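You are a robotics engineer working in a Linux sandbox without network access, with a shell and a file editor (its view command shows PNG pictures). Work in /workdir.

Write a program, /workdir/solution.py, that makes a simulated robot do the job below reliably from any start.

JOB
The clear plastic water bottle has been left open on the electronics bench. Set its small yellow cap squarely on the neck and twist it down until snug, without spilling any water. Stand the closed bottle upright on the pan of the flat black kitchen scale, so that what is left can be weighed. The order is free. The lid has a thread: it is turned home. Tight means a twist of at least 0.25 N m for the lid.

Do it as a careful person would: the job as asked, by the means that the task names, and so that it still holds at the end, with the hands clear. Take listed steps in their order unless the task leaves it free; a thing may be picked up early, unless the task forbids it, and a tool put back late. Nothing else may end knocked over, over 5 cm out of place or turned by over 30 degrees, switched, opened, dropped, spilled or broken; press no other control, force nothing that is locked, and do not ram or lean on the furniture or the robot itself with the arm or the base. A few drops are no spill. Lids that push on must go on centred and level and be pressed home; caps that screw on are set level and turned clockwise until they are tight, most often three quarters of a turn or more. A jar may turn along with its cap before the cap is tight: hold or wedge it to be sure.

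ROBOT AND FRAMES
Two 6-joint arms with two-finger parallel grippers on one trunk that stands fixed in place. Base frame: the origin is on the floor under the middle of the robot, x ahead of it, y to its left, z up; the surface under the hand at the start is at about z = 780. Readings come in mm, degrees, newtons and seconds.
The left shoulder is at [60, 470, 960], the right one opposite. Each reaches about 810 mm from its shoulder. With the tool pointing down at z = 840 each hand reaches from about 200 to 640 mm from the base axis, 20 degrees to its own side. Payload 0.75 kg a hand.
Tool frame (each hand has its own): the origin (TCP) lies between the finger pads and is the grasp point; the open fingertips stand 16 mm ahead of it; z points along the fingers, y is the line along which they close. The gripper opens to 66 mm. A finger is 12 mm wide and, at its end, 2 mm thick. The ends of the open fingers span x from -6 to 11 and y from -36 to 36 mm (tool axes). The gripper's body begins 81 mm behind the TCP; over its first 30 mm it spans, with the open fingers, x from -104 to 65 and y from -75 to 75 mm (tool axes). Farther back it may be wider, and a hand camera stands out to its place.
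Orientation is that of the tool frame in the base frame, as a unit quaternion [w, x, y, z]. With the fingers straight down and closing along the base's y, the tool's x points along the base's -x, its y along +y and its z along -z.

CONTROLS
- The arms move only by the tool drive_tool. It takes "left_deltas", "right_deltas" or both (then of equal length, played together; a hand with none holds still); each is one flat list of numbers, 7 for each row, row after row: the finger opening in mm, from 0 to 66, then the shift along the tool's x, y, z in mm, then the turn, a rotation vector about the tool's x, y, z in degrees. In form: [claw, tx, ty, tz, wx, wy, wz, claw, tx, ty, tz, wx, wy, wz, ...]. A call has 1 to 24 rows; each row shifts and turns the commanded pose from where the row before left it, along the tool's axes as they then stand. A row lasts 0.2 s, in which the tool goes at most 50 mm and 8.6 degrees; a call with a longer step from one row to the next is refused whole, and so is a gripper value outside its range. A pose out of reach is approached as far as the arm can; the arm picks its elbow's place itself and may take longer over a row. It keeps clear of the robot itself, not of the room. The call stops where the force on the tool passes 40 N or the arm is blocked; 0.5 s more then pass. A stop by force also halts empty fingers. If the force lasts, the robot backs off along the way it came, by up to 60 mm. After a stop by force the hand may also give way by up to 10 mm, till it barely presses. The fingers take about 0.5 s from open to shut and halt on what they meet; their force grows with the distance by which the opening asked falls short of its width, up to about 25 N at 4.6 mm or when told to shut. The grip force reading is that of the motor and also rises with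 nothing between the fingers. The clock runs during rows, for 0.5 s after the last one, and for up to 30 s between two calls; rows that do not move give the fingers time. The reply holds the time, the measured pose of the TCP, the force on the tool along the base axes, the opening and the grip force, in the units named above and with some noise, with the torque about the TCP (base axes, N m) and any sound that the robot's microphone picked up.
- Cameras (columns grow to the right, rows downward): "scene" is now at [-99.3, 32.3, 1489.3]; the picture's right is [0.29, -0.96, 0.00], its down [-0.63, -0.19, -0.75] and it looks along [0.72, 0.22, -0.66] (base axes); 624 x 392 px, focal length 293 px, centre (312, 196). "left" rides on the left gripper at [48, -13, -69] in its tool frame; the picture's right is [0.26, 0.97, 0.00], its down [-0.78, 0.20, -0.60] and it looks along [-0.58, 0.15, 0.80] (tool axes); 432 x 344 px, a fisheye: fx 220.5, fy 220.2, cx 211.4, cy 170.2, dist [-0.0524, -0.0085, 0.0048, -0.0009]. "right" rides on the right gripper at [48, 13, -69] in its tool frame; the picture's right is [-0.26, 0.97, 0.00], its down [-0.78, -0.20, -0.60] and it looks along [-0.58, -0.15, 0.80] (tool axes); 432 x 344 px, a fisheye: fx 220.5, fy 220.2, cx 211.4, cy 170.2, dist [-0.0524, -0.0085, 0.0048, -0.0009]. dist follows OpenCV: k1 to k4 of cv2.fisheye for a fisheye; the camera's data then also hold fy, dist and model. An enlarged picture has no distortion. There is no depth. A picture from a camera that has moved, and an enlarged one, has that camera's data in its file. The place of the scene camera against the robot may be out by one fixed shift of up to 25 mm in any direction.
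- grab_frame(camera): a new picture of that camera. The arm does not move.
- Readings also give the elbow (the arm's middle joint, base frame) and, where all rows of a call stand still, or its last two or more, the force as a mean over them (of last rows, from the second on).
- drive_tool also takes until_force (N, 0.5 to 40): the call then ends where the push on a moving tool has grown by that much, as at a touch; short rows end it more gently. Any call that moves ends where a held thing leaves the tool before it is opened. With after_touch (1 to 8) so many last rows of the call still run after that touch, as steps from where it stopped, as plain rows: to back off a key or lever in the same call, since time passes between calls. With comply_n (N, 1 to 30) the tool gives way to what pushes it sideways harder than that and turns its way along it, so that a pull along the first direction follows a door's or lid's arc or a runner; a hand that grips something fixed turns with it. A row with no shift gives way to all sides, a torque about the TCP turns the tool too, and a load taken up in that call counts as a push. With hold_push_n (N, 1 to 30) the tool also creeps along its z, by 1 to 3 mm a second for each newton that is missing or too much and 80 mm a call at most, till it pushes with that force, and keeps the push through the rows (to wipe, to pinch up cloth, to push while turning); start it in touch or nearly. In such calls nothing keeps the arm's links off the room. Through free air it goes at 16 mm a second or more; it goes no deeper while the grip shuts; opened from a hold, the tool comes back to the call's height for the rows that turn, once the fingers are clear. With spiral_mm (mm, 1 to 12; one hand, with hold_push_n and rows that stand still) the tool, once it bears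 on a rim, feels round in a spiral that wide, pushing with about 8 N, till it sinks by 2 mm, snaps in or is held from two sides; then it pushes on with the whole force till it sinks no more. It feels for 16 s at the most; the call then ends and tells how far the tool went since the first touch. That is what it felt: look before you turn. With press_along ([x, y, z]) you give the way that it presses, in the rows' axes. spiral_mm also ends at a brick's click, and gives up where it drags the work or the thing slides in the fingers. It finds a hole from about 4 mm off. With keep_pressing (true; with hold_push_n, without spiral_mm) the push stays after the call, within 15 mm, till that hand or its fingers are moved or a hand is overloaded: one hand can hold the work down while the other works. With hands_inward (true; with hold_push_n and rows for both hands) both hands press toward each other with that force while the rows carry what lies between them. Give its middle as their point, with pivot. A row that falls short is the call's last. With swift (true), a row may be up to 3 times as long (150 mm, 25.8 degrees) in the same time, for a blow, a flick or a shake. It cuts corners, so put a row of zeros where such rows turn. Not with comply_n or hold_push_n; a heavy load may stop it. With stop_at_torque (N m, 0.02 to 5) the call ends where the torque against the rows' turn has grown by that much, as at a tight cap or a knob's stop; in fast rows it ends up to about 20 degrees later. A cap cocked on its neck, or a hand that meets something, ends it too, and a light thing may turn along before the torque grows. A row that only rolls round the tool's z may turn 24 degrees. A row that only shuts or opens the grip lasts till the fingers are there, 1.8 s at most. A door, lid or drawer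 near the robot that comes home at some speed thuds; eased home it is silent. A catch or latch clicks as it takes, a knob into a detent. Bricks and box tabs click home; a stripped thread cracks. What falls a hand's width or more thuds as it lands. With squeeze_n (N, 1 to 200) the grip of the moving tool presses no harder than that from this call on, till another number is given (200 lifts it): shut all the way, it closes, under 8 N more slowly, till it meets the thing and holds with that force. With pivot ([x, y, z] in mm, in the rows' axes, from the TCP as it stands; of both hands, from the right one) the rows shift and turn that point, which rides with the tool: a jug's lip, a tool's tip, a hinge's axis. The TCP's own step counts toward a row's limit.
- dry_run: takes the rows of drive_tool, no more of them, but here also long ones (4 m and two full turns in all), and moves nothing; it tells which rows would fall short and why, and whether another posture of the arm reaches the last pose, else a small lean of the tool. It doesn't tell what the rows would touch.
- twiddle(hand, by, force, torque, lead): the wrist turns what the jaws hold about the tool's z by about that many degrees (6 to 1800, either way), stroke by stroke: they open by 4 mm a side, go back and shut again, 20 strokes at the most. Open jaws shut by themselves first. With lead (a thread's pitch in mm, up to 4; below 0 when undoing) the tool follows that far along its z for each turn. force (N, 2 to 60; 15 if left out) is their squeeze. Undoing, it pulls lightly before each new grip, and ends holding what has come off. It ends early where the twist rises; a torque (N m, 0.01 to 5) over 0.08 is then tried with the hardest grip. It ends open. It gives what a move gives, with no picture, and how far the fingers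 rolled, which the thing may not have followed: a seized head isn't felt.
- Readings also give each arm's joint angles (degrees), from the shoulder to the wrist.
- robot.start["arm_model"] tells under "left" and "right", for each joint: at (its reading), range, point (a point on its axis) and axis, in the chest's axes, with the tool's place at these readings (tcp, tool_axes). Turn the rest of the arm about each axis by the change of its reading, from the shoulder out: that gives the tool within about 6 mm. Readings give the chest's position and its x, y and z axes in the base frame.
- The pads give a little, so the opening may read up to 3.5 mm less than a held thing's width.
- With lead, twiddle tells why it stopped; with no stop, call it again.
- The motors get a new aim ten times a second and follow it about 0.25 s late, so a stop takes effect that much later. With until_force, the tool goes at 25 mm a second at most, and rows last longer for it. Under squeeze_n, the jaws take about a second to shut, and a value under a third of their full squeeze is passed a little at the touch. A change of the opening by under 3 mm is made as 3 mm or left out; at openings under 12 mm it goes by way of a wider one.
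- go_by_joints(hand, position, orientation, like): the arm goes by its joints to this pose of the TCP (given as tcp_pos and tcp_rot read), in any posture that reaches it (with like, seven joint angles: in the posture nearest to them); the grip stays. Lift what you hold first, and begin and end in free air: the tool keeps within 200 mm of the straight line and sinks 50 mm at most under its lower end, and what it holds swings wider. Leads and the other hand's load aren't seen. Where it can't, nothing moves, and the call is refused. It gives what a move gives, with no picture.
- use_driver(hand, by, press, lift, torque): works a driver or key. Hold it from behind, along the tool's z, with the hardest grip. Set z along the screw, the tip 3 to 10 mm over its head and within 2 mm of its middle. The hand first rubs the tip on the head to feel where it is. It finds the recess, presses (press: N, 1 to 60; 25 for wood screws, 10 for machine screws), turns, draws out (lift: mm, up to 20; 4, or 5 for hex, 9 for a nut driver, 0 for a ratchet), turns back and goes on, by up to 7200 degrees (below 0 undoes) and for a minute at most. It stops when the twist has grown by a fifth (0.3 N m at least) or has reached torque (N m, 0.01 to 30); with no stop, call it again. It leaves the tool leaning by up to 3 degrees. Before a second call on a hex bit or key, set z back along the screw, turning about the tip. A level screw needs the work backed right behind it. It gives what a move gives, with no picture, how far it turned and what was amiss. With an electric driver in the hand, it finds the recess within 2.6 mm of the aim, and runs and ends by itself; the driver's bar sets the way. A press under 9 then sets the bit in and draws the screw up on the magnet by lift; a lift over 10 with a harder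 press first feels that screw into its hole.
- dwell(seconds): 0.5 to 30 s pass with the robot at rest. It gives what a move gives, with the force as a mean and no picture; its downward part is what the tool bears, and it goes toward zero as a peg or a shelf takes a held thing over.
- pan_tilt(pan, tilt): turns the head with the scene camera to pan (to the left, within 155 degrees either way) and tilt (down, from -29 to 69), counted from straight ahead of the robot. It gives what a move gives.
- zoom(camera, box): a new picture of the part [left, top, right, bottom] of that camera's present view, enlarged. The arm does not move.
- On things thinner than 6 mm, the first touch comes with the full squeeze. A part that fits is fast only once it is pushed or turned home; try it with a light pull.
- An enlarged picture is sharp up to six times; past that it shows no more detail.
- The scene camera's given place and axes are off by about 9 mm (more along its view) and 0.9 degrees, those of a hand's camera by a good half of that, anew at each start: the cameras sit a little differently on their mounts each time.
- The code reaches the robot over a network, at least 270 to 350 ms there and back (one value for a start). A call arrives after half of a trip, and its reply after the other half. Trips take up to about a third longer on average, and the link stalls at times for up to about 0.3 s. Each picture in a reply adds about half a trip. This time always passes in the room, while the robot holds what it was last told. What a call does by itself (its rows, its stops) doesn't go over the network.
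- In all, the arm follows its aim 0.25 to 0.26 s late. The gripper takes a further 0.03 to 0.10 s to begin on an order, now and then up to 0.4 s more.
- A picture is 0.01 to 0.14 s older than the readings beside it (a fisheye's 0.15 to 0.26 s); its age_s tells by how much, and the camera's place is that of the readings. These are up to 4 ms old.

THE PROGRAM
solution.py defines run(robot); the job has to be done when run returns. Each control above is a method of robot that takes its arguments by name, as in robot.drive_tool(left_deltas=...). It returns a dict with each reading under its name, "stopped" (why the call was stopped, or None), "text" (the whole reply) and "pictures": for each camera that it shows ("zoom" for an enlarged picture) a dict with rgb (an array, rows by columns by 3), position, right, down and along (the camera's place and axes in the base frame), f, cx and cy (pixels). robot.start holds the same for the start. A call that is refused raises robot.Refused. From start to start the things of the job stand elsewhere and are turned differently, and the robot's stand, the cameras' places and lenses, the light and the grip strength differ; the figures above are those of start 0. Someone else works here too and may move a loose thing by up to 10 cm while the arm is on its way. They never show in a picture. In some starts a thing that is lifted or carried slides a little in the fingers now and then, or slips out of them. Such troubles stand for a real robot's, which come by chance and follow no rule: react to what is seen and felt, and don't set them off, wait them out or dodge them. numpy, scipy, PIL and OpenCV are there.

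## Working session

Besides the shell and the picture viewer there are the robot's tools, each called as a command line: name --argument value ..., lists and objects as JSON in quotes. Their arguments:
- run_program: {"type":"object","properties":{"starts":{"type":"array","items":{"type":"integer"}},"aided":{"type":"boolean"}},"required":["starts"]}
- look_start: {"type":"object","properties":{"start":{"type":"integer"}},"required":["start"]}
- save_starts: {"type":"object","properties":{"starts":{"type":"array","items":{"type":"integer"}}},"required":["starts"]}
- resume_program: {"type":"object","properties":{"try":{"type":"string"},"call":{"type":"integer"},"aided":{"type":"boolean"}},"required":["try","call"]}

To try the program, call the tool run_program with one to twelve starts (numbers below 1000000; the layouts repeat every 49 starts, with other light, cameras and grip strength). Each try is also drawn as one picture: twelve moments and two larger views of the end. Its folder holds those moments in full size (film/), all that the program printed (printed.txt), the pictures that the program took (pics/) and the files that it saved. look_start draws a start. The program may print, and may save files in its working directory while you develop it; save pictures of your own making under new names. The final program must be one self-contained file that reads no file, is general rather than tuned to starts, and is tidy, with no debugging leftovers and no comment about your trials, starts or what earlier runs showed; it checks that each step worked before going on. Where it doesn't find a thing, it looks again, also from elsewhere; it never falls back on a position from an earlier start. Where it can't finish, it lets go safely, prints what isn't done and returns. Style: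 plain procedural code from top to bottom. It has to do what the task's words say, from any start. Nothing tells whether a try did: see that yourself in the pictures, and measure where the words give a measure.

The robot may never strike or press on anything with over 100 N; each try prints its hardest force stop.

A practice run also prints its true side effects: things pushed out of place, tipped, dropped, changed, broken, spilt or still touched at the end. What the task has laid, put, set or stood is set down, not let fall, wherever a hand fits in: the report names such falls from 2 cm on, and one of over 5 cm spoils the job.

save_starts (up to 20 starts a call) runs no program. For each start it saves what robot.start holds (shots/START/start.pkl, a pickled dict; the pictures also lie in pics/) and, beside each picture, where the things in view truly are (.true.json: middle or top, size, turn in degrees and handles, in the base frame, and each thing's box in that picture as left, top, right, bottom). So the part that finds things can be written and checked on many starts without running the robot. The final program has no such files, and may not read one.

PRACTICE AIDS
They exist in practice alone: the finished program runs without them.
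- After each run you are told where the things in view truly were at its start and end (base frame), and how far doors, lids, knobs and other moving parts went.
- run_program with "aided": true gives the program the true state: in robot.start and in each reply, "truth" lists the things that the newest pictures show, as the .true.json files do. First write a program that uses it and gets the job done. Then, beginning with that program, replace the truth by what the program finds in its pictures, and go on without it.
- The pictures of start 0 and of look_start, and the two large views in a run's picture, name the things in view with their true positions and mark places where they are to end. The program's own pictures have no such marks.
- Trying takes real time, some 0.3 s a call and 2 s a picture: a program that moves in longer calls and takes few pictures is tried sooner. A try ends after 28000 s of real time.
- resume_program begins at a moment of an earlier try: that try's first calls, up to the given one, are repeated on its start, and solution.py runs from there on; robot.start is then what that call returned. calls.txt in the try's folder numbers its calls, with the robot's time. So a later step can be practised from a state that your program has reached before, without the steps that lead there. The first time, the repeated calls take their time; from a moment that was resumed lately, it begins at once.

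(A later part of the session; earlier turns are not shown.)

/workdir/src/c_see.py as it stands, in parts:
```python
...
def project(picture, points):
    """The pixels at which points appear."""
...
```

```bash
cd /workdir && cat src/c_see.py
```

```text
# ---------------------------------------------------------------- cameras

def camera_axes(picture):
    return np.array([picture["right"], picture["down"], picture["along"]])


def fisheye_gain(picture, angle):
    return 1 + sum(k * angle ** (2 * i + 2) for i, k in enumerate(picture["dist"]))


def project(picture, points):
    """The pixels at which points appear."""
    local = (points - picture["position"]) @ camera_axes(picture).T
    if picture.get("model") == "fisheye":
        radius = np.linalg.norm(local[..., :2], axis=-1, keepdims=True) + 1e-9
        angle = np.arctan2(radius, local[..., 2:])
        plane = local[..., :2] / radius * angle * fisheye_gain(picture, angle)
    else:
        plane = local[..., :2] / local[..., 2:]
    return plane * [picture["f"], picture.get("fy", picture["f"])] + [picture["cx"], picture["cy"]]


def rays(picture, pixels):
    """The unit directions in which pixels look."""
    plane = (pixels - np.array([picture["cx"], picture["cy"]])) / [picture["f"], picture.get("fy", picture["f"])]
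    radius = np.linalg.norm(plane, axis=-1, keepdims=True) + 1e-9
    angle = np.arctan(radius)
    if picture.get("model") == "fisheye":
        for _ in range(8):
            angle = radius / fisheye_gain(picture, angle)
    return np.concatenate([plane / radius * np.sin(angle), np.cos(angle)], -1) @ camera_axes(picture)


def at_height(picture, pixel, height):
    """The point at a given height that a pixel shows."""
    ray = rays(picture, pixel)
    return picture["position"] + ray * (height - picture["position"][2]) / ray[2]


def sample(image, pixels):
    """Interpolated values of a one-channel image."""
    grid = pixels.reshape(-1, pixels.shape[-2], 2).astype(np.float32)
    values = cv2.remap(image, grid[..., 0], grid[..., 1], cv2.INTER_LINEAR, borderMode=cv2.BORDER_REPLICATE)
    return values.reshape(pixels.shape[:-1])


def look(bot, camera, box=None):
    """A new picture, enlarged if a box is given, with a hand camera's place corrected."""
    if box is None:
        picture = dict(bot.robot.grab_frame(camera=camera)["pictures"][camera])
    else:
        picture = dict(bot.robot.zoom(camera=camera, box=[int(x) for x in box])["pictures"]["zoom"])
    picture["position"] = np.array(picture["position"], float)
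    if camera in bot.mount_error:
        picture["position"] -= pose(bot, camera)[1] @ bot.mount_error[camera]
    return picture


def present_view(bot, camera):
    """The data of a camera's whole view as it stands now, without taking a picture."""
    if camera == "scene":
        return bot.view["scene"]
    place, axes = pose(bot, camera)
    view = dict(bot.view[camera])
    view["position"] = place + axes @ (view["position"] - bot.mount_error.get(camera, 0))
    view.update({name: axes @ view[name] for name in ("right", "down", "along")})
    return view


def close_up(bot, camera, place, radius):
    """An enlarged picture of a ball of that radius round a place."""
    view = present_view(bot, camera)
    size = np.array(view["rgb"].shape[1::-1])
    half = view["f"] * radius / length(place - view["position"])
    half = np.clip(half, size.min() / 12, size.min() / 2) * (size / size.min() if camera == "scene" else 1)
    middle = np.clip(project(view, place), half, size - half)
    return look(bot, camera, [*(middle - half), *(middle + half)])


def calibrate_camera(bot, hand):
    """Find how a hand's camera sits on its mount by matching the edges of the open fingertips."""
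    if bot.mount_quality.get(hand, 0) > 0.85:
        return
    picture = look(bot, hand, [114, 70, 314, 210])
    place, axes = pose(bot, hand)
    points, tangents = [], []
    for side in (-1, 1):
        corners = np.array([[-7.4, 0, 5], [-4.95, 0, 16], [4.95, 0, 16], [4.95, 1.7, 16], [5.4, 9.2, 7]])
        corners = (corners + [FINGER_X, bot.now[hand + "_width"] / 2, 0]) * [1, side, 1]
        for start, end, count in zip(corners, corners[1:], (10, 12, 0, 10)):
            points += [start + share * (end - start) for share in np.linspace(0.1, 0.9, count)]
            tangents += [side * (end - start)] * count
    points = place + np.array(points) @ axes.T
    normals = unit(project(picture, points + 0.01 * np.array(tangents) @ axes.T) - project(picture, points))
    normals = normals @ [[0, -1], [1, 0]]
    error = np.zeros(3)
    for span, count, blur in ((10, 27, 0.55), (1.2, 11, 0.25), (0.3, 9, 0.2)):
        ticks = np.linspace(-span, span, count)
        trials = error + np.stack(np.meshgrid(ticks, ticks, 1.8 * ticks), -1).reshape(-1, 3) @ camera_axes(picture)
        pixels = project(picture, points + trials[:, None])
        blur *= picture["f"] / 100
        grey = np.log(cv2.GaussianBlur(picture["rgb"].astype(np.float32).mean(2), (0, 0), 0.8 * blur) + 8)
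        contrast = sample(grey, pixels + 1.3 * blur * normals) - sample(grey, pixels - 1.3 * blur * normals)
        best = np.sqrt(contrast.clip(0)).mean(1).argmax()
        error = trials[best]
    quality = np.mean(contrast[best] > 0.15)
    if quality > bot.mount_quality.get(hand, 0.5):
        bot.mount_error[hand] = bot.mount_error.get(hand, 0) + error @ axes
        bot.mount_quality[hand] = quality
    dbg("calib", hand, error @ axes, quality)


# ---------------------------------------------------------------- yellow things

def yellowness(picture):
    """How pure the yellow of each pixel is (0 to 1), and how much yellow light it holds."""
    red, green, blue = cv2.split(cv2.GaussianBlur(picture["rgb"].astype(np.float32), (0, 0), 0.8))
    return (np.minimum(red, green) - blue) / (green + blue + 20), green - 1.2 * blue


def yellow_patches(picture, least_area, hidden=None):
    """The pixels of each patch that has the warm yellow of cap and ring, largest first."""
    rgb = picture["rgb"].astype(float)
    mask = (yellowness(picture)[0] > 0.26).astype(np.uint8)
    if hidden is not None:
        cv2.fillConvexPoly(mask, cv2.convexHull(project(picture, hidden).astype(np.int32)), 0)
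    count, labels, stats, _ = cv2.connectedComponentsWithStats(mask)
    patches = []
    for label in range(1, count):
        if stats[label, cv2.CC_STAT_AREA] >= least_area:
            red, green, _ = rgb[labels == label].mean(0)
            if 0.6 < green / red < 0.93:
                patches.append(np.argwhere(labels == label)[:, ::-1].astype(float))
    return sorted(patches, key=len, reverse=True)


def cap_outline(picture, base, axis):
    """Points of the cap's silhouette, and the outward direction at each in the picture."""
    points = np.vstack([circle(base + height * axis, axis, radius) for radius, height in CAP_PROFILE])
    pixels = project(picture, points)
    normals = circle(np.zeros(3), UP, 1.0, 90)[:, :2]
    return points[(pixels @ normals.T).argmax(0)], normals


def ring_outline(picture, centre, axis):
    """Points of the ring that do not lie behind the neck, and the outward direction at each."""
    points = circle(centre, axis, RING_RADIUS)
    pixels = project(picture, points)
    normals = unit(np.roll(pixels, -1, 0) - np.roll(pixels, 1, 0)) @ [[0, 1], [-1, 0]]
    toward = unit(np.cross(axis, np.cross(picture["position"] - centre, axis)))
    seen = (points - centre) @ toward > -0.45 * RING_RADIUS
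    return points[seen], normals[seen]


def fit_yellow(picture, outline, centre, axis, free, spans=(2.5, 1.2, 0.6, 0.4)):
    """Fit the cap's edge or the ring's line to a picture.

    The first `free` of x, y, z and the two tilts are fitted, searching `spans` mm to either side.
    Returns the centre, the axis and the share of the outline that lies where it should.
    """
    purity, light = yellowness(picture)
    share = 0.0
    for span in spans:
        points, normals = outline(picture, centre, axis)
        pixels = project(picture, points)
        scale = picture["f"] / ((centre - picture["position"]) @ picture["along"])
        offsets = np.linspace(-span, span, 41) * scale

        def across(image, further):
            return sample(image, pixels[:, None] + (offsets + further)[:, None] * normals[:, None])

        if outline is cap_outline:
            strength = across(light, -1.2) - across(light, 1.2)
            inside, outside = across(purity, -2 - 0.4 * scale), across(purity, 2 + 0.3 * scale)
        else:
            side = 1 + 1.1 * scale
            strength = across(light, -side / 3) + across(light, side / 3) - across(light, -side) - across(light, side)
            inside, outside = across(purity, 0), np.maximum(across(purity, -side - 1), across(purity, side + 1))
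        strength = strength * ((inside > 0.27) & (outside < 0.65 * inside))
        best = strength.argmax(1)
        good = (strength.max(1) > 4) & (best > 0) & (best < 40)
        if good.sum() < 12:
            return centre, axis, 0.0

        def moved(change):
            change = np.append(change, np.zeros(5 - free))
            return centre + change[:3], rotation(np.append(change[3:], 0))

        def misses(change):
            middle, tilt = moved(change)
            shifted = project(picture, middle + (points - centre) @ tilt.T) - pixels
            return ((shifted * normals).sum(1) - offsets[best])[good] / scale

        fit = least_squares(misses, np.zeros(free), loss="cauchy", f_scale=span / 3, x_scale=1.0)
        centre, tilt = moved(fit.x)
        axis = tilt @ axis
        share = np.sum(np.abs(fit.fun) < 0.15 + 0.7 / scale) / len(points)
    return centre, axis, share


def ball_round(picture, patch, radius):
    """The middle of a ball of that radius that just covers a patch."""
    directions = rays(picture, cv2.convexHull(patch.astype(np.float32))[:, 0])
    middle = unit(directions.mean(0))
    first = unit(np.cross(middle, picture["down"]))
    basis = np.array([first, np.cross(middle, first)])
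    plane = directions @ basis.T / (directions @ middle)[:, None]
    offset, spread = cv2.minEnclosingCircle((1000 * plane).astype(np.float32))
    return picture["position"] + unit(1000 * middle + offset @ basis) * radius * np.hypot(1, 1000 / spread)


def pick_out(picture, outline, hidden=None):
    """The place of the cap's base or of the ring's middle in a close picture, or None."""
    for patch in yellow_patches(picture, 60, hidden)[:4]:
        if outline is cap_outline:
            guess = ball_round(picture, patch, 16.6) - UP * CAP_HEIGHT / 2
        else:
            guess = ball_round(picture, patch, 16.0)
        centre, _, share = fit_yellow(picture, outline, guess, UP, 3, (4, 2, 1, 0.6, 0.4))
        dbg("pick_out", outline.__name__, len(patch), guess, centre, share)
        if share > 0.62:
            return centre
    return None


def neck_from_side(picture, near, within):
    """The middle of the yellow band nearest to a place, judged from the angle that its width takes up."""
    found = []
    for patch in yellow_patches(picture, 25):
        directions = rays(picture, patch)
        ahead = unit(flat(directions.mean(0)))
        bearings = np.arctan2(directions @ np.cross(UP, ahead), directions @ ahead)
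        middle = (bearings.max() + bearings.min()) / 2
        distance = 15.7 / np.sin((np.ptp(bearings) + 1 / picture["f"]) / 2)
        aside = distance * np.sin(bearings - middle)
        to_wall = distance * np.cos(bearings - middle) - np.sqrt((15.7 ** 2 - aside ** 2).clip(0))
        rise = np.median(to_wall * directions[:, 2] / np.hypot(directions[:, 0], directions[:, 1]))
        centre = picture["position"] + distance * rotation(np.degrees(middle) * UP) @ ahead + rise * UP
        dbg("band", len(patch), centre)
        if length(centre - near) < within and abs(centre[2] - near[2]) < 50:
            found.append(centre)
    return found[0] if found else None


# ---------------------------------------------------------------- searching the bench

def turn_head(bot, pan, tilt=47):
    if bot.head != (pan, tilt):
        bot.now = bot.robot.pan_tilt(pan=pan, tilt=tilt)
        bot.head = (pan, tilt)
        bot.view["scene"] = look(bot, "scene")


def middle_of_scene(bot):
    height, width = bot.view["scene"]["rgb"].shape[:2]
    return look(bot, "scene", [width / 4, height / 4, 3 * width / 4, 3 * height / 4])


def search_bench(bot, outline, height):
    """Look over the bench with the head for the cap or the ring at about that height; None if not seen."""
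    for pan, tilt in HEAD_POSES:
        turn_head(bot, pan, tilt)
        picture = middle_of_scene(bot)
        for patch in yellow_patches(picture, 15):
            if abs(ball_round(picture, patch, 16.0)[2] - height) < 130:
                guess = at_height(picture, patch.mean(0), height)
                centre = pick_out(close_up(bot, "scene", guess, 40), outline)
                if centre is not None and abs(centre[2] - height) < 70:
                    return flat(centre) + height * UP
    return None
```

```bash
cd /workdir && cat src/d_job.py dev.py e14.py mk.sh dv.py
```

```text
# ---------------------------------------------------------------- the bottle

def start_up(robot):
    """Note where the hands are and how their cameras sit."""
    bot = SimpleNamespace(robot=robot, now=robot.start, head=None, aim={}, jaw={}, view={},
                          mount_error={}, mount_quality={})
    for hand in SHOULDER:
        place, axes = bot.aim[hand] = pose(bot, hand)
        bot.jaw[hand] = 66
        view = dict(robot.start["pictures"][hand])
        view["position"] = (view["position"] - place) @ axes
        view.update({name: view[name] @ axes for name in ("right", "down", "along")})
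        bot.view[hand] = view
    return bot


def close_on_bottle(bot, hand, band, band_above_ring):
    """Steer the level hand by its camera from afar onto the bottle's shoulder. Returns whether it holds it."""
    room = length(flat(band - SHOULDER[hand])) - 305
    stations = [(min(190, room), 25), (110, 15), (70, 0), (35, -5)]
    for _ in range(10):
        back, rise = stations[0]
        axes = facing(hand, band, 0)
        reach(bot, hand, band - back * axes[:, 2] + (rise - band_above_ring) * UP, axes, 3 if back < 80 else 9, 25)
        show(bot, hand, "station %d" % back)
        calibrate_camera(bot, hand)
        seen = neck_from_side(close_up(bot, hand, band, 20 + back / 4), band, 25 + back / 4)
        if seen is None:
            seen = neck_from_side(close_up(bot, hand, band, 130), band, 170)
        if seen is None:
            return False
        tr(bot); dbg("seen", seen, seen - band)
        if length(seen - band) < 6 + back / 3:
            stations.pop(0)
        else:
            stations = [(110, 15), (70, 0), (35, -5)]
        band = seen
        if not stations:
            break
    else:
        return False
    axes = facing(hand, band, 0)
    reach(bot, hand, band - (GRIP_BELOW_RING + band_above_ring) * UP - FINGER_X * axes[:, 0], axes, 1.5, 8)
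    show(bot, hand, "at bottle")
    set_jaws(bot, hand, 0, squeeze=8, rows=8)
    width = set_jaws(bot, hand, 0)
    show(bot, hand, "gripped"); tr(bot, True)
    return 26 < width < 39


def back_off(bot, hand, distance=110):
    """Open a level hand and draw it straight back from the bottle."""
    set_jaws(bot, hand, 66)
    place, axes = pose(bot, hand)
    shift_by(bot, hand, -distance * unit(flat(axes[:, 2])), step=12)


def grip_bottle(bot, hand, capped):
    """Find the bottle and take hold of it from the side, trying again if it has been moved or is missed."""
    band_above_ring = CAP_ABOVE_FOOT + CAP_HEIGHT / 2 - RING_HEIGHT if capped else 0
    for _ in range(4):
        if capped:
            place = search_bench(bot, cap_outline, TABLE + CAP_ABOVE_FOOT)
        else:
            place = search_bench(bot, ring_outline, TABLE + RING_HEIGHT)
        dbg("bottle in scene", place); tr(bot)
        if place is not None:
            band = flat(place) + (TABLE + RING_HEIGHT + band_above_ring) * UP
            if close_on_bottle(bot, hand, band, band_above_ring):
                return
            back_off(bot, hand)
        move(bot, hand, PARK[hand], facing(hand, PARK[hand], 0))
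    raise GiveUp("the bottle could not be found and gripped")


def lower_until_standing(bot, hand, expected):
    """Lower the held bottle until the hand no longer sinks, which should be near the expected height."""
    heights = [pose(bot, hand)[0][2]]
    for _ in range(40):
        shift_by(bot, hand, -4 * UP, step=2)
        heights.append(pose(bot, hand)[0][2])
        show(bot, hand, "lower"); tr(bot, True)
        stalled = len(heights) > 3 and heights[-4] - heights[-1] < 3
        if stalled and heights[0] - heights[-1] > 6 or heights[-1] < expected - 25:
            return True
    return False


def carry(bot, hand, target):
    """Carry the lifted bottle level to a place of the tool, slowly and in short legs."""
    while True:
        place, axes = pose(bot, hand)
        way = target - place
        legs = np.ceil(length(flat(way)) / 60)
        goal = flat(place + way / max(legs, 1)) + target[2] * UP
        shift_by(bot, hand, goal - place, turn_between(axes, facing(hand, goal, 0)), step=7)
        show(bot, hand, "carry"); tr(bot, True)
        if legs <= 1:
            return


def lift(bot, hand, rise):
    """Raise the held bottle straight up, and return the height of the tool at which it stood."""
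    place, axes = pose(bot, hand)
    for _ in range(12):
        now_place, now_axes = pose(bot, hand)
        miss = place + rise * UP - now_place
        if miss[2] < 3:
            break
        shift_by(bot, hand, 0.5 * flat(miss) + min(miss[2], 10) * UP, 0.5 * turn_between(now_axes, axes), step=4)
        show(bot, hand, "lift"); tr(bot, True)
    return place[2]


def shift_bottle(bot, spot):
    """Stand the open bottle on another spot of the bench with the left hand, which keeps hold of it."""
    standing = lift(bot, "left", 22)
    carry(bot, "left", flat(spot) + (standing + 22) * UP)
    lower_until_standing(bot, "left", standing)


# ---------------------------------------------------------------- the cap

def pick_cap(bot, base):
    """Steer the right hand down over the cap and grip it. Returns its base in tool axes, or None."""
    set_jaws(bot, "right", 66, rows=1)
    ahead = outward("right", base)
    above = flat(base) - max(0, length(flat(base - SHOULDER["right"])) - 440) * ahead + 1060 * UP
    move(bot, "right", above, facing("right", base, 90), step=40)
    stations = [(160, 40), (75, 0), (42, 0)]
    for _ in range(8):
        rise, back = stations[0]
        axes = facing("right", base, 90)
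        reach(bot, "right", base + rise * UP - back * ahead, axes, 2 if rise < 50 else 10, 25)
        show(bot, "right", "station %d" % rise)
        calibrate_camera(bot, "right")
        seen = pick_out(close_up(bot, "right", base, 20 + rise / 4), cap_outline)
        if seen is None:
            seen = pick_out(close_up(bot, "right", base, 130), cap_outline)
        if seen is None:
            return None
        tr(bot); dbg("seen", seen, seen - base)
        if length(seen - base) < 5 + rise / 3:
            stations.pop(0)
        else:
            stations = [(75, 0), (42, 0)]
        base = seen
        if not stations:
            break
    else:
        return None
    for rise in (26, 18):
        reach(bot, "right", base + rise * UP - CAP_X * axes[:, 0], axes, 1.0, 6)
        base = fit_yellow(close_up(bot, "right", base, 24), cap_outline, base, UP, 3)[0]
        place, now_axes = pose(bot, "right")
        show(bot, "right", "low"); dbg("cap in tool", (base - place) @ now_axes)
    set_jaws(bot, "right", 0, squeeze=8, rows=8)
    width = set_jaws(bot, "right", 0)
    show(bot, "right", "gripped"); tr(bot, True)
    if not 27 < width < 34:
        return None
    place, axes = pose(bot, "right")
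    base = fit_yellow(close_up(bot, "right", base, 24), cap_outline, base, UP, 3)[0]
    dbg("cap in tool", (base - place) @ axes)
    return (base - place) @ axes


def run(robot):
  bot = dev_start(robot)
  try:
    move(bot, "right", PARK["right"], facing("right", PARK["right"], 90), step=45)
    park_level(bot, "left")
    grip_bottle(bot, "left", False)
    checkpoint(bot, "held")
    cap = search_bench(bot, cap_outline, TABLE); dbg("cap in scene", cap)
    bottle = pose(bot, "left")[0]
    if cap is None or bottle[1] - cap[1] < 190:
        shift_bottle(bot, np.array([380, 150, TABLE]))
        cap = search_bench(bot, cap_outline, TABLE); dbg("cap in scene", cap)
    checkpoint(bot, "clear", cap=cap)
    held = pick_cap(bot, cap)
    shift_by(bot, "right", 60 * UP, step=10); show(bot, "right", "up"); tr(bot, True)
    P = np.array([340., -190, 1080]); move(bot, "right", P, facing("right", P, 90)); show(bot, "right", "wait"); tr(bot, True)
    shift_bottle(bot, WORK_SPOT)
    checkpoint(bot, "ready", held=held)
    ring = flat(pose(bot, "left")[0]) + (TABLE + RING_HEIGHT) * UP
    R = facing("right", ring, 90)
    for up, dx in ((65, -15), (45, 0), (30, 0), (18, 0), (10, 0), (5, 0)):
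        reach(bot, "right", ring + (RIM_ABOVE_RING + up) * UP - R @ held + dx * R[:, 0], R, 1.0 if up < 40 else 4, 8)
        show(bot, "right", "over %d" % up); bot.tag = 'over'
        P, A = pose(bot, "right"); cap = P + A @ held
        pic = close_up(bot, "right", (cap + ring) / 2 + 6 * UP, 26 + up * (.2 if up < 60 else .8))
        cap, _, sc = fit_yellow(pic, cap_outline, cap, UP, 3); c5, ca, sc5 = fit_yellow(pic, cap_outline, cap, UP, 5)
        held = (cap - P) @ A
        if up > 60:
            ring = pick_out(pic, ring_outline, np.vstack([circle(cap + h * UP, UP, 17.5) for h in (-1, 14)]))
        ring, _, sr = fit_yellow(pic, ring_outline, ring, UP, 3); r5, ra, sr5 = fit_yellow(pic, ring_outline, ring, UP, 5)
        dbg("held", held, sc, "axis", np.degrees(ca[:2]), sc5, "| ring", ring, sr, "axis", np.degrees(ra[:2]), sr5, r5, "| cap-ring", cap - ring); tr(bot)
    checkpoint(bot, "over", held=held, ring=ring)
  finally:
    dev_end()
#!/bin/sh
cd /workdir/src && cat a_head.py b_move.py c_see.py d_job.py $(ls e_*.py 2>/dev/null) dev.py ../$1 > ../solution.py && cd .. && python3 -m py_compile solution.py
import sys,re
# compact view of a dev.txt: dv.py run [from_call [to_call]] [-f]  (-f keeps forces)
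a=[x for x in sys.argv[1:] if not x.startswith('-')];lo=int(a[1]) if len(a)>1 else 0;hi=int(a[2]) if len(a)>2 else 10**9
prev=''
for l in open(f'runs/{a[0]}/dev.txt'):
    m=re.match(r'\s*([\d.]+) #(\d+) (.*)',l)
    if not m or not lo<=int(m[2])<=hi: continue
    t=m[3]
    if '-f' not in sys.argv: t=re.sub(r' F \[.*?\] T \[.*?\]','',t)
    if '-q' not in sys.argv: t=re.sub(r' q \[.*?\]','',t)
    t=re.sub(r'(\d\.\d)\d',r'\1',t) if '-p' not in sys.argv else t
    t=re.sub(r'\s+',' ',t).replace('[ ','[').replace(' ]',']').replace('.0,','').replace('.0]',']').replace('L None None None','').replace('B None None None None','')
    if t.startswith(' truth'): prev+=' |'+t[6:]
    else:
        if prev: print(prev[:230])
        prev=f'#{m[2]} {t}'
print(prev[:230])cat: dev.py: No such file or directory
```

```bash
cd /workdir && cat src/a_head.py src/b_move.py src/dev.py; ls runs
```

```text
"""Screw the yellow cap onto the open water bottle and stand the bottle on the kitchen scale.

The left hand holds the bottle by its shoulder, the right hand screws the cap on from above and then
carries the closed bottle to the scale. Units are mm, degrees, N and N m; places are in the base frame.
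"""
from types import SimpleNamespace

import cv2
import numpy as np
from scipy.optimize import least_squares
from scipy.spatial.transform import Rotation

UP = np.array([0.0, 0.0, 1.0])
SHOULDER = {"left": np.array([60.0, 470.0, 960.0]), "right": np.array([60.0, -470.0, 960.0])}
WRIST_TO_TCP = 200.0
FINGER_X = 2.5
CAP_X = 1.5
TABLE = 780.0

CAP_RADIUS = 15.35
CAP_HEIGHT = 13.0
CAP_PROFILE = [(CAP_RADIUS, 0.3), (CAP_RADIUS, 11.3), (14.9, 12.5), (13.8, CAP_HEIGHT)]
RING_RADIUS = 15.0
RING_HEIGHT = 197.0
RIM_ABOVE_RING = 16.0
GRIP_BELOW_RING = 20.0
CAP_ABOVE_FOOT = 204.5
SCALE_SIZE = (220.0, 170.0)
SCALE_HEIGHT = 18.0
PAN_BEHIND_MIDDLE = 18.0

WORK_SPOT = np.array([345.0, -110.0, TABLE])
HEAD_POSES = [(0, 47), (18, 50), (-18, 50), (0, 58)]
PARK = {"left": np.array([350.0, 360.0, 1100.0]), "right": np.array([330.0, -360.0, 1100.0])}


class GiveUp(Exception):
    """The job cannot be finished."""


# ---------------------------------------------------------------- geometry

def unit(vector):
    return vector / np.linalg.norm(vector, axis=-1, keepdims=True)


def flat(vector):
    """The horizontal part of a vector."""
    return np.array([vector[0], vector[1], 0.0])


def length(vector):
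    return float(np.linalg.norm(vector))


def rotation(degrees):
    return Rotation.from_rotvec(np.radians(degrees)).as_matrix()


def turn_between(first, second):
    """The rotation vector, in base axes, that takes one orientation to the other."""
    return np.degrees(Rotation.from_matrix(second @ first.T).as_rotvec())


def outward(hand, place):
    """The level direction from a hand's shoulder to a place."""
    return unit(flat(place - SHOULDER[hand]))


def facing(hand, place, pitch):
    """Tool axes in line with the arm, with the fingers pitched down by so many degrees."""
    ahead = outward(hand, place)
    across = np.cross(UP, ahead)
    along = rotation(pitch * across) @ ahead
    return np.column_stack([np.cross(across, along), across, along])


def circle(centre, axis, radius, count=120):
    first = unit(np.cross(axis, [1.0, 0.0, 0.0]))
    angles = np.linspace(0, 2 * np.pi, count, endpoint=False)[:, None]
    return centre + radius * (np.cos(angles) * first + np.sin(angles) * np.cross(axis, first))


# ---------------------------------------------------------------- motion

def pose(bot, hand):
    """The measured place and axes of a tool."""
    w, x, y, z = bot.now[hand + "_tcp_rot"]
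    return np.array(bot.now[hand + "_tcp_pos"], float), Rotation.from_quat([x, y, z, w]).as_matrix()


def drive(bot, hand, steps, **options):
    """Play (shift, turn) steps given in base axes. Returns whether all of them ran."""
    for first in range(0, len(steps), 24):
        place, axes = bot.aim[hand]
        rows = []
        for shift, turn in steps[first:first + 24]:
            rows += [bot.jaw[hand], *(shift @ axes), *(turn @ axes)]
            place, axes = place + shift, rotation(turn) @ axes
        bot.now = bot.robot.drive_tool(**{hand + "_deltas": [float(x) for x in rows]}, **options)
        if bot.now["stopped"] or "commanded pose is now" in bot.now["text"]:
            bot.aim[hand] = pose(bot, hand)
            return False
        bot.aim[hand] = place, axes
    return True


def shift_by(bot, hand, shift, turn=np.zeros(3), step=25.0, **options):
    """Shift and turn the commanded pose evenly, by at most `step` mm a row."""
    count = int(np.ceil(max(length(shift) / step, length(turn) / min(6.0, step / 3), 1)))
    return drive(bot, hand, [(shift / count, turn / count)] * count + [(np.zeros(3), np.zeros(3))], **options)


def move(bot, hand, place, axes, step=25.0):
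    """Command a pose; joint friction leaves the tool up to about a centimetre from it."""
    aim_place, aim_axes = bot.aim[hand]
    return shift_by(bot, hand, place - aim_place, turn_between(aim_axes, axes), step)


def nudge(bot, hand, shift):
    """Make a small shift with base, elbow and wrist alone, since the shoulder sticks by far the most."""
    place, axes = pose(bot, hand)
    across = np.cross(UP, outward(hand, place))
    hinges = np.array([UP, across, across])
    levers = place - np.array([SHOULDER[hand], bot.now[hand + "_elbow"], place - WRIST_TO_TCP * axes[:, 2]])
    angles = np.linalg.solve(np.cross(hinges, levers).T, shift)
    return shift_by(bot, hand, shift, np.degrees(angles @ hinges), step=4.0)


def reach(bot, hand, place, axes, within=1.0, step=15.0):
    """Bring the measured tool to a pose by repeated corrections. Returns whether it got there."""
    for _ in range(7):
        now_place, now_axes = pose(bot, hand)
        miss = place - now_place
        if length(miss) < within:
            return True
        if length(miss) < 6:
            nudge(bot, hand, 0.8 * miss)
        elif not shift_by(bot, hand, miss, turn_between(now_axes, axes), step):
            return False
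    return length(place - pose(bot, hand)[0]) < within + 2


def park_level(bot, hand):
    """Go to the parking place and swing the fingers level there, with the camera under the hand."""
    place = PARK[hand]
    move(bot, hand, place, facing(hand, place, 90), step=45)
    axes = facing(hand, place, 0)
    x, y, z, w = (float(part) for part in Rotation.from_matrix(axes).as_quat())
    bot.now = bot.robot.go_by_joints(hand=hand, position=place.tolist(), orientation=[w, x, y, z],
                                     like=[20, -20, 0, 150, 0, -40, 0])
    bot.aim[hand] = place, axes


def set_jaws(bot, hand, opening, squeeze=200, rows=4):
    """Open or shut the fingers and return the width that they came to."""
    bot.jaw[hand] = opening
    drive(bot, hand, [(np.zeros(3), np.zeros(3))] * rows, squeeze_n=squeeze)
    return bot.now[hand + "_width"]


def wait(bot, seconds=0.5):
    bot.now = bot.robot.dwell(seconds=seconds)




# ======== dev overlay
import pickle, builtins, os
np.set_printoptions(precision=2, suppress=True, linewidth=220)
_OUT = None; LOG = []; _BOT = []; CALLS = [0]
def dbg(*a):
    global _OUT
    if _OUT is None: _OUT = open('dev.txt', 'w')
    t = _BOT[0].now['clock'] if _BOT else 0
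    builtins.print('%6.1f #%d' % (t, CALLS[0]), *[round(float(x), 2) if isinstance(x, (float, np.floating)) else x for x in a], file=_OUT, flush=True)
class Spy:
    def __init__(s, robot): s._r = robot; s.start = robot.start; s.Refused = robot.Refused; s.truth = {}
    def __getattr__(s, name):
        f = getattr(s._r, name)
        def g(**kw):
            CALLS[0] += 1
            r = f(**kw)
            if r.get('truth'): s.truth = {t['name']: t for t in r['truth']}
            if name not in ('grab_frame', 'zoom'):
                x = [l for l in r['text'].split('\n') if l and not l.startswith(('left_', 'right_', 'chest', 'head', 'clock', 'left joints', 'right joints'))]
                if x: dbg('   >>', name, x)
            else:
                cam = kw['camera']; p = r['pictures'][cam if name == 'grab_frame' else 'zoom']; b = _BOT[0]
                LOG.append(dict(call=CALLS[0], cam=cam, box=kw.get('box'), pic=p, now={k: v for k, v in b.now.items() if k not in ('pictures', 'arm_model', 'truth')}, truth=r.get('truth'), mount=dict(b.mount_error), tag=getattr(b, 'tag', '')))
            return r
        return g
def truth(bot, fresh=True, cam='right'):
    if fresh: bot.robot.grab_frame(camera=cam); LOG.pop()
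    return bot.robot.truth
def tr(bot, fresh=False, tag=''):
    T = truth(bot, fresh); b = T.get('water bottle', {}); l = T.get('lid', {})
    dbg('      truth', tag, 'B', b.get('centre'), b.get('yaw'), b.get('tilt'), b.get('foot_top_z'), ' L', l.get('centre'), l.get('yaw'), l.get('tilt'))
def show(bot, h, tag=''):
    p, R = pose(bot, h); n = bot.now
    dbg(tag, h, 'p', p, 'err', p-bot.aim[h][0], 'rerr', turn_between(bot.aim[h][1], R).round(1), 'F', n[h+'_force'], 'T', n[h+'_wrist_torque'], 'w', n[h+'_width'], 'q', n[h+'_joint angles'])
def checkpoint(bot, name, **extra):
    st = {k: v for k, v in vars(bot).items() if k != 'robot'}
    pickle.dump((CALLS[0], st, extra), open('cp_%s.pkl' % name, 'wb')); dbg('== checkpoint', name, CALLS[0])
def restore(robot, path):
    CALLS[0], st, extra = pickle.load(open(path, 'rb'))
    bot = SimpleNamespace(robot=Spy(robot), **st); _BOT[:] = [bot]; wait(bot)
    return bot, extra
def dev_start(robot):
    bot = start_up(Spy(robot)); _BOT[:] = [bot]; return bot
def dev_end():
    pickle.dump(LOG, open('log.pkl', 'wb'))
003_start0
004_start0
005_start0
005_start17
005_start3
005_start7
006_start0
007_start0
008_start0
009_start0
010_start0
011_start0
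012_start0
013_start0
014_start0
015_start0
015_start3
015_start7
016_start1
016_start11
016_start14
016_start17
016_start2
016_start22
016_start5
016_start9
017_start0
017_start1
```

```bash
cd /workdir && python3 dv.py 017_start1 0 80 | grep -v "stops so far" | cut -c1-200 | head -70
```

```text
#7 pick_out ring_outline 986 [364.6 -59.1 976.3] [362.5 -58.7 977.3] 0.9
#7 bottle in scene [362.5 -58.7 977.] | B [373 -65 886] 104.0 0 [780 993] L [450 -100 786] -90.0 0
#8 station 190 left p [266.1 110.9 1000.2] err [-0.8 3.1 -6.7] rerr [1.2 0.6 0.3] w 65.9
#9 calib left [-2.7 2.9 6.4] 0.7
#10 band 749 [366.3 -79.2 972.9]
#10 band 42 [783.4 -781.7 1010.8]
#10 band 33 [1224.9 -1398.0 1054.5] | B [373 -65 886] 104.0 0 [780 993] L [450 -100 786] -90.0 0
#10 seen [366.3 -79.2 972.9] [3.7 -20.6 -4]
#11 station 110 left p [313.2 17.5 987.4] err [-0.4 3.9 -7.2] rerr [0.8 0.4 0.4] w 65.9
#12 calib left [0.2 0.1 0.1] 0.8
#13 band 1689 [368.2 -76.8 976.8]
#13 band 93 [847.6 -704.8 1108.6]
#13 band 38 [1104.4 -1227.3 1207.3]
#13 band 27 [1428.1 -1614.4 1297] | B [373 -65 886] 104.0 0 [780 993] L [450 -100 786] -90.0 0
#13 seen [368.2 -76.8 976.8] [1.9 2.4 3.9]
#14 station 70 left p [332.6 -16.5 976.2] err [-1.7 3.2 -7.8] rerr [0.9 0.5 0.] w 65.9
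#15 calib left [0.1 -0.0 0.2] 0.9
#16 band 3048 [368.7 -75.7 978.1]
#16 band 180 [768.6 -625.6 1173.4]
#16 band 69 [927.9 -916.5 1273.]
#16 band 36 [1317.2 -1259.1 1429.6] | B [373 -65 886] 104.0 0 [780 993] L [450 -100 786] -90.0 0
#16 seen [368.7 -75.7 978.1] [0.5 1.0 1.2]
#17 station 35 left p [350.4 -46.4 971.3] err [-2.8 2.1 -9.7] rerr [1. 0.5 -0.2] w 65.9
#18 band 4781 [369.4 -75.4 979.8]
#18 band 1158 [533.6 -302.7 1092.1]
#18 band 769 [670.9 -401.2 1168.6]
#18 band 62 [1347.0 -1755.1 1942.1]
#18 band 34 [1166.0 -1307.5 1700.8] | B [373 -65 886] 104.0 0 [780 993] L [450 -100 786] -90.0 0
#18 seen [369.4 -75.4 979.8] [0.6 0.3 1.7]
#19 at bottle left p [369.6 -74.9 962.5] err [-2.6 2.6 -9.5] rerr [1.1 0.3 -0.4] w 65.9
#21 gripped left p [371.2 -75.5 962.5] err [-1.0 2.0 -9.5] rerr [1.3 0.6 0.2] w 31.0 | B [374 -65 887] 104.0 0 [780 993] 
#22 == checkpoint held 22
#24 pick_out cap_outline 972 [381.9 -61.2 952.8] [372.9 -60.1 963.8] 0.4
#24 pick_out cap_outline 341 [699.7 -101.8 623.4] [485.4 -74.6 837.5] 0.5
#31 pick_out cap_outline 1015 [380.6 -60.6 955.4] [380.6 -60.8 956.8] 0.4
#31 pick_out cap_outline 487 [621.7 -125.2 540.9] [571.7 -107.5 605.3] 0.0
#31 pick_out cap_outline 331 [714.3 -81.2 620.2] [494.9 -67.7 832.8] 0.4
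#35 pick_out cap_outline 1002 [383.3 -61.4 948.6] [375.5 -60.7 958.4] 0.4
#35 pick_out cap_outline 377 [703.7 -101.3 638.3] [501.1 -76.3 827] 0.4
#35 cap in scene None
#36 lift left p [371.6 -76.6 962.5] err [-0.6 0.9 -19.5] rerr [1.7 0.8 0.] w 31.0 | B [374 -66 887] 104.0 0 [780 993] L [450 -100 786] -90.0 0
#38 lift left p [371.8 -76.7 962.6] err [-0.4 0.7 -29.4] rerr [2.5 1.2 0.1] w 31.0 | B [374 -66 887] 104.0 0 [780 993] L [450 -100 786] -90.0 0
#40 lift left p [371.8 -76.5 967.8] err [-0.3 0.7 -34.2] rerr [3.2 1.5 0.1] w 27.4 | B [373 -66 887] 106.0 0 [780 993] L [450 -100 786] -90.0 0
#42 lift left p [371.7 -76.6 974.] err [-0.3 0.5 -38] rerr [3.4 1.7 0.1] w 23.4 | B [373 -66 887] 107.0 1 [780 994] L [450 -100 786] -90.0 0
#44 lift left p [371.3 -76.7 986.8] err [-0.7 0.2 -35.2] rerr [3.5 1.7 0.1] w 22.0 | B [372 -67 887] 107.0 1 [780 994] L [450 -100 786] -90.0 0
#46 carry left p [374.1 -23.4 987.4] err [-0.1 -3.0 -32.4] rerr [3. 2.1 -0.2] w 21.6 | B [375 -17 887] 109.0 3 [779 996] L [450 -100 786] -90.0 0
#48 carry left p [376.5 34.9 987.] err [0.3 -2.5 -30] rerr [3.1 2.2 -0.2] w 21.6 | B [378 42 887] 113.0 2 [780 995] L [450 -100 786] -90.0 0
#50 carry left p [377.9 92.8 996.2] err [-0.0 -2.2 -18.4] rerr [1.8 1.3 -0.2] w 22.7 | B [382 94 888] 117.0 3 [779 996] L [450 -100 786] -90.0 0
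#52 carry left p [379.1 147.9 994.7] err [-0.9 -4.3 -8.3] rerr [0.1 1.5 -0.6] w 23.0 | B [385 126 889] 123.0 17 [774 1003] L [450 -100 786] -90.0 0
#54 lower left p [378.5 150. 994.8] err [-1.5 -2.2 -4.2] rerr [-0.1 1.2 -0.4] w 23.0 | B [385 128 889] 123.0 17 [774 1003] L [450 -100 786] -90.0 0
#56 lower left p [378.6 150.4 994.7] err [-1.4 -1.8 -0.3] rerr [-0.2 0.8 -0.4] w 23.0 | B [385 128 889] 123.0 17 [774 1003] L [450 -100 786] -90.0 0
#58 lower left p [379. 150.7 994.5] err [-1.0 -1.5 3.4] rerr [-0.9 0.2 -0.5] w 23.0 | B [385 129 889] 123.0 17 [774 1003] L [450 -100 786] -90.0 0
#60 lower left p [379.2 151. 994.4] err [-0.8 -1.2 7.3] rerr [-1.4 -0.2 -0.3] w 23.0 | B [385 129 889] 123.0 17 [774 1003] L [450 -100 786] -90.0 0
#62 lower left p [379.3 151.5 994.4] err [-0.7 -0.7 11.3] rerr [-1.8 -0.6 -0.4] w 23.0 | B [386 129 889] 123.0 17 [774 1003] L [450 -100 786] -90.0 0
#64 lower left p [379.8 151.9 994.2] err [-0.2 -0.3 15.1] rerr [-2.3 -0.9 -0.1] w 23.0 | B [386 129 889] 123.0 17 [774 1003] L [450 -100 786] -90.0 0
#66 lower left p [380.5 152.3 994.] err [0.4 0.0 18.9] rerr [-2.8 -1.4 -0.] w 23.0 | B [386 129 889] 124.0 17 [774 1003] L [450 -100 786] -90.0 0
#68 lower left p [381. 152.7 993.8] err [0.9 0.4 22.7] rerr [-3.1 -1.8 -0.] w 23.0 | B [387 130 888] 124.0 17 [774 1003] L [450 -100 786] -90.0 0
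#70 lower left p [381. 153.2 993.9] err [0.9 0.9 26.8] rerr [-3.7 -2.2 0.1] w 23.0 | B [387 130 888] 124.0 18 [774 1003] L [450 -100 786] -90.0 0
#72 lower left p [381.8 153.7 993.6] err [1.7 1.4 30.5] rerr [-4. -2.7 0.3] w 23.0 | B [387 130 888] 124.0 18 [774 1003] L [450 -100 786] -90.0 0
#74 lower left p [382.1 154.1 993.4] err [2.0 1.8 34.3] rerr [-4.4 -3.1 0.5] w 23.0 | B [387 130 888] 124.0 18 [774 1003] L [450 -100 786] -90.0 0
#76 lower left p [383.3 155.1 992.7] err [0. 0. 0.] rerr [0. 0. 0.] w 23.0 | B [388 131 888] 124.0 18 [774 1003] L [450 -100 786] -90.0 0
#78 lower left p [383.2 155.2 992.7] err [-0.1 0.1 4.] rerr [-0.4 -0.2 0.1] w 23.0 | B [388 131 888] 124.0 18 [774 1003] L [450 -100 786] -90.0 0
#80 lower left p [383.2 155.3 992.7] err [-0.1 0.2 8.] rerr [-0.6 -0.4 0.1] w 23.0
```

```bash
cd /workdir && ls runs/017_start1 runs/017_start1/pics | head -70 | tr '\n' ' '; sed -n 14,24p runs/017_start1/calls.txt | cut -c1-120; cat mont.py
```

```text
runs/017_start1: calls.txt cp_clear.pkl cp_held.pkl cp_ready.pkl dev.txt film film.png log.pkl pics printed.txt solution.py  runs/017_start1/pics: 000_left.json 000_left.png 000_right.json 000_right.png 000_scene.json 000_scene.png 006_scene.json 006_scene.png 007_zoom.json 007_zoom.png 008_zoom.json 008_zoom.png 010_zoom.json 010_zoom.png 011_zoom.json 011_zoom.png 014_zoom.json 014_zoom.png 015_zoom.json 015_zoom.png 017_zoom.json 017_zoom.png 019_zoom.json 019_zoom.png 021_zoom.json 021_zoom.png 026_right.json 026_right.png 027_zoom.json 027_zoom.png 028_zoom.json 028_zoom.png 030_scene.json 030_scene.png 031_zoom.json 031_zoom.png 033_scene.json 033_scene.png 034_zoom.json 034_zoom.png 035_zoom.json 035_zoom.png 037_scene.json 037_scene.png 038_zoom.json 038_zoom.png 039_zoom.json 039_zoom.png 041_right.json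 041_right.png 043_right.json 043_right.png 046_right.json 046_right.png 048_right.json 048_right.png 14 19.7 s drive_tool
15 20.1 s zoom
16 20.7 s zoom
17 22.3 s drive_tool
18 22.6 s zoom
19 24.8 s drive_tool
20 29.6 s drive_tool
21 31.3 s drive_tool
22 31.7 s grab_frame
23 32.1 s zoom
24 32.6 s zoom
import sys,cv2,numpy as np,os
# usage: mont.py out cols scale files...
out,cols,sc=sys.argv[1],int(sys.argv[2]),float(sys.argv[3])
fs=sys.argv[4:]
ims=[cv2.imread(f) for f in fs]
ims=[cv2.resize(i,None,fx=sc,fy=sc,interpolation=cv2.INTER_CUBIC if sc>1 else cv2.INTER_AREA) for i in ims]
H=max(i.shape[0] for i in ims);W=max(i.shape[1] for i in ims)
rows=(len(ims)+cols-1)//cols
M=np.zeros((rows*H,cols*W,3),np.uint8)
for k,(i,f) in enumerate(zip(ims,fs)):
    r,c=divmod(k,cols)
    M[r*H:r*H+i.shape[0],c*W:c*W+i.shape[1]]=i
    parts=f.split('/')
    lab=(parts[1] if len(parts)>2 else '')+' '+os.path.basename(f)[:-4]
    cv2.putText(M,lab,(c*W+3,r*H+14),0,0.45,(0,0,255),1,cv2.LINE_AA)
cv2.imwrite(out,M)
```

```bash
cd /workdir && cat > e15.py <<'EOF'
def run(robot):
    robot.grab_frame(camera="left")
    robot.zoom(camera="left", box=[150, 60, 290, 200])
    r = robot.grab_frame(camera="scene")
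    p = dict(r["pictures"]["scene"]); p["position"] = np.array(p["position"])
    u, v = project(p, np.array([378., 42, 950]))
    robot.zoom(camera="scene", box=[int(u-52), int(v-33), int(u+52), int(v+33)])
EOF
./mk.sh e15.py
```

```text
(no output)
```

resume_program --try "017_start1" --call 48 --aided true

```text
start 1: the program ran to its end; ended at 62 s after 4 calls; force stops 0; side effects: bottle is still touched; picture: runs/018_start1/film.png
truly, at the start (base frame, mm): water bottle middle [373.0, -65.0, 886.0], turned 104.0 degrees; kitchen scale pan top [675.0, -140.0, 798.0], turned -90.0 degrees; lid middle [450.0, -100.0, 786.0], turned -90.0 degrees; kitchen scale tare button middle [571.0, -195.0, 799.0], slid to -0.0 (shut 0.0, open 2.0)
truly, at the end (base frame, mm): water bottle middle [378.0, 43.0, 887.0], turned 113.0 degrees; kitchen scale pan top [675.0, -140.0, 798.0], turned -90.0 degrees; lid middle [450.0, -100.0, 786.0], turned -90.0 degrees; pitch stick middle [649.0, 98.0, 842.0], turned to -0.0 degrees (shut 0.0, open 24.0); throttle stick middle [641.0, 182.0, 840.0], turned to -0.0 degrees (shut 0.0, open 48.0); radio transmitter middle [649.0, 140.0, 800.0], turned -90.0 degrees; radio power key middle [649.0, 140.0, 820.0], slid to -0.0 (shut 0.0, open 2.0); arming switch middle [676.0, 201.0, 832.0], turned to -0.0 degrees (shut 0.0, open 40.0); kitchen scale middle [657.0, -140.0, 789.0], turned -90.0 degrees
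truly, parts that move: kitchen scale tare button slides from 0 (shut) to 2 (open) mm: -0 at the start, -0 to -0 on the way, -0 at the end; pitch stick turns from 0 (shut) to 24 (open) degrees: -0 at the start, -0 to -0 on the way, -0 at the end; throttle stick turns from 0 (shut) to 48 (open) degrees: -0 at the start, -0 to -0 on the way, -0 at the end; radio power key slides from 0 (shut) to 2 (open) mm: -0 at the start, -0 to -0 on the way, -0 at the end; arming switch turns from 0 (shut) to 40 (open) degrees: -0 at the start, -0 to -0 on the way, -0 at the end
```

```bash
cd /workdir && ls runs/018_start1/pics | tail -8 | tr '\n' ' '; python3 mont.py view/m.png 2 1 runs/017_start1/pics/021_zoom.png $(ls runs/018_start1/pics/*.png | tail -4 | grep -v scene)
```

```text
059_left.json 059_left.png 060_zoom.json 060_zoom.png 061_scene.json 061_scene.png 062_zoom.json 062_zoom.png 
```

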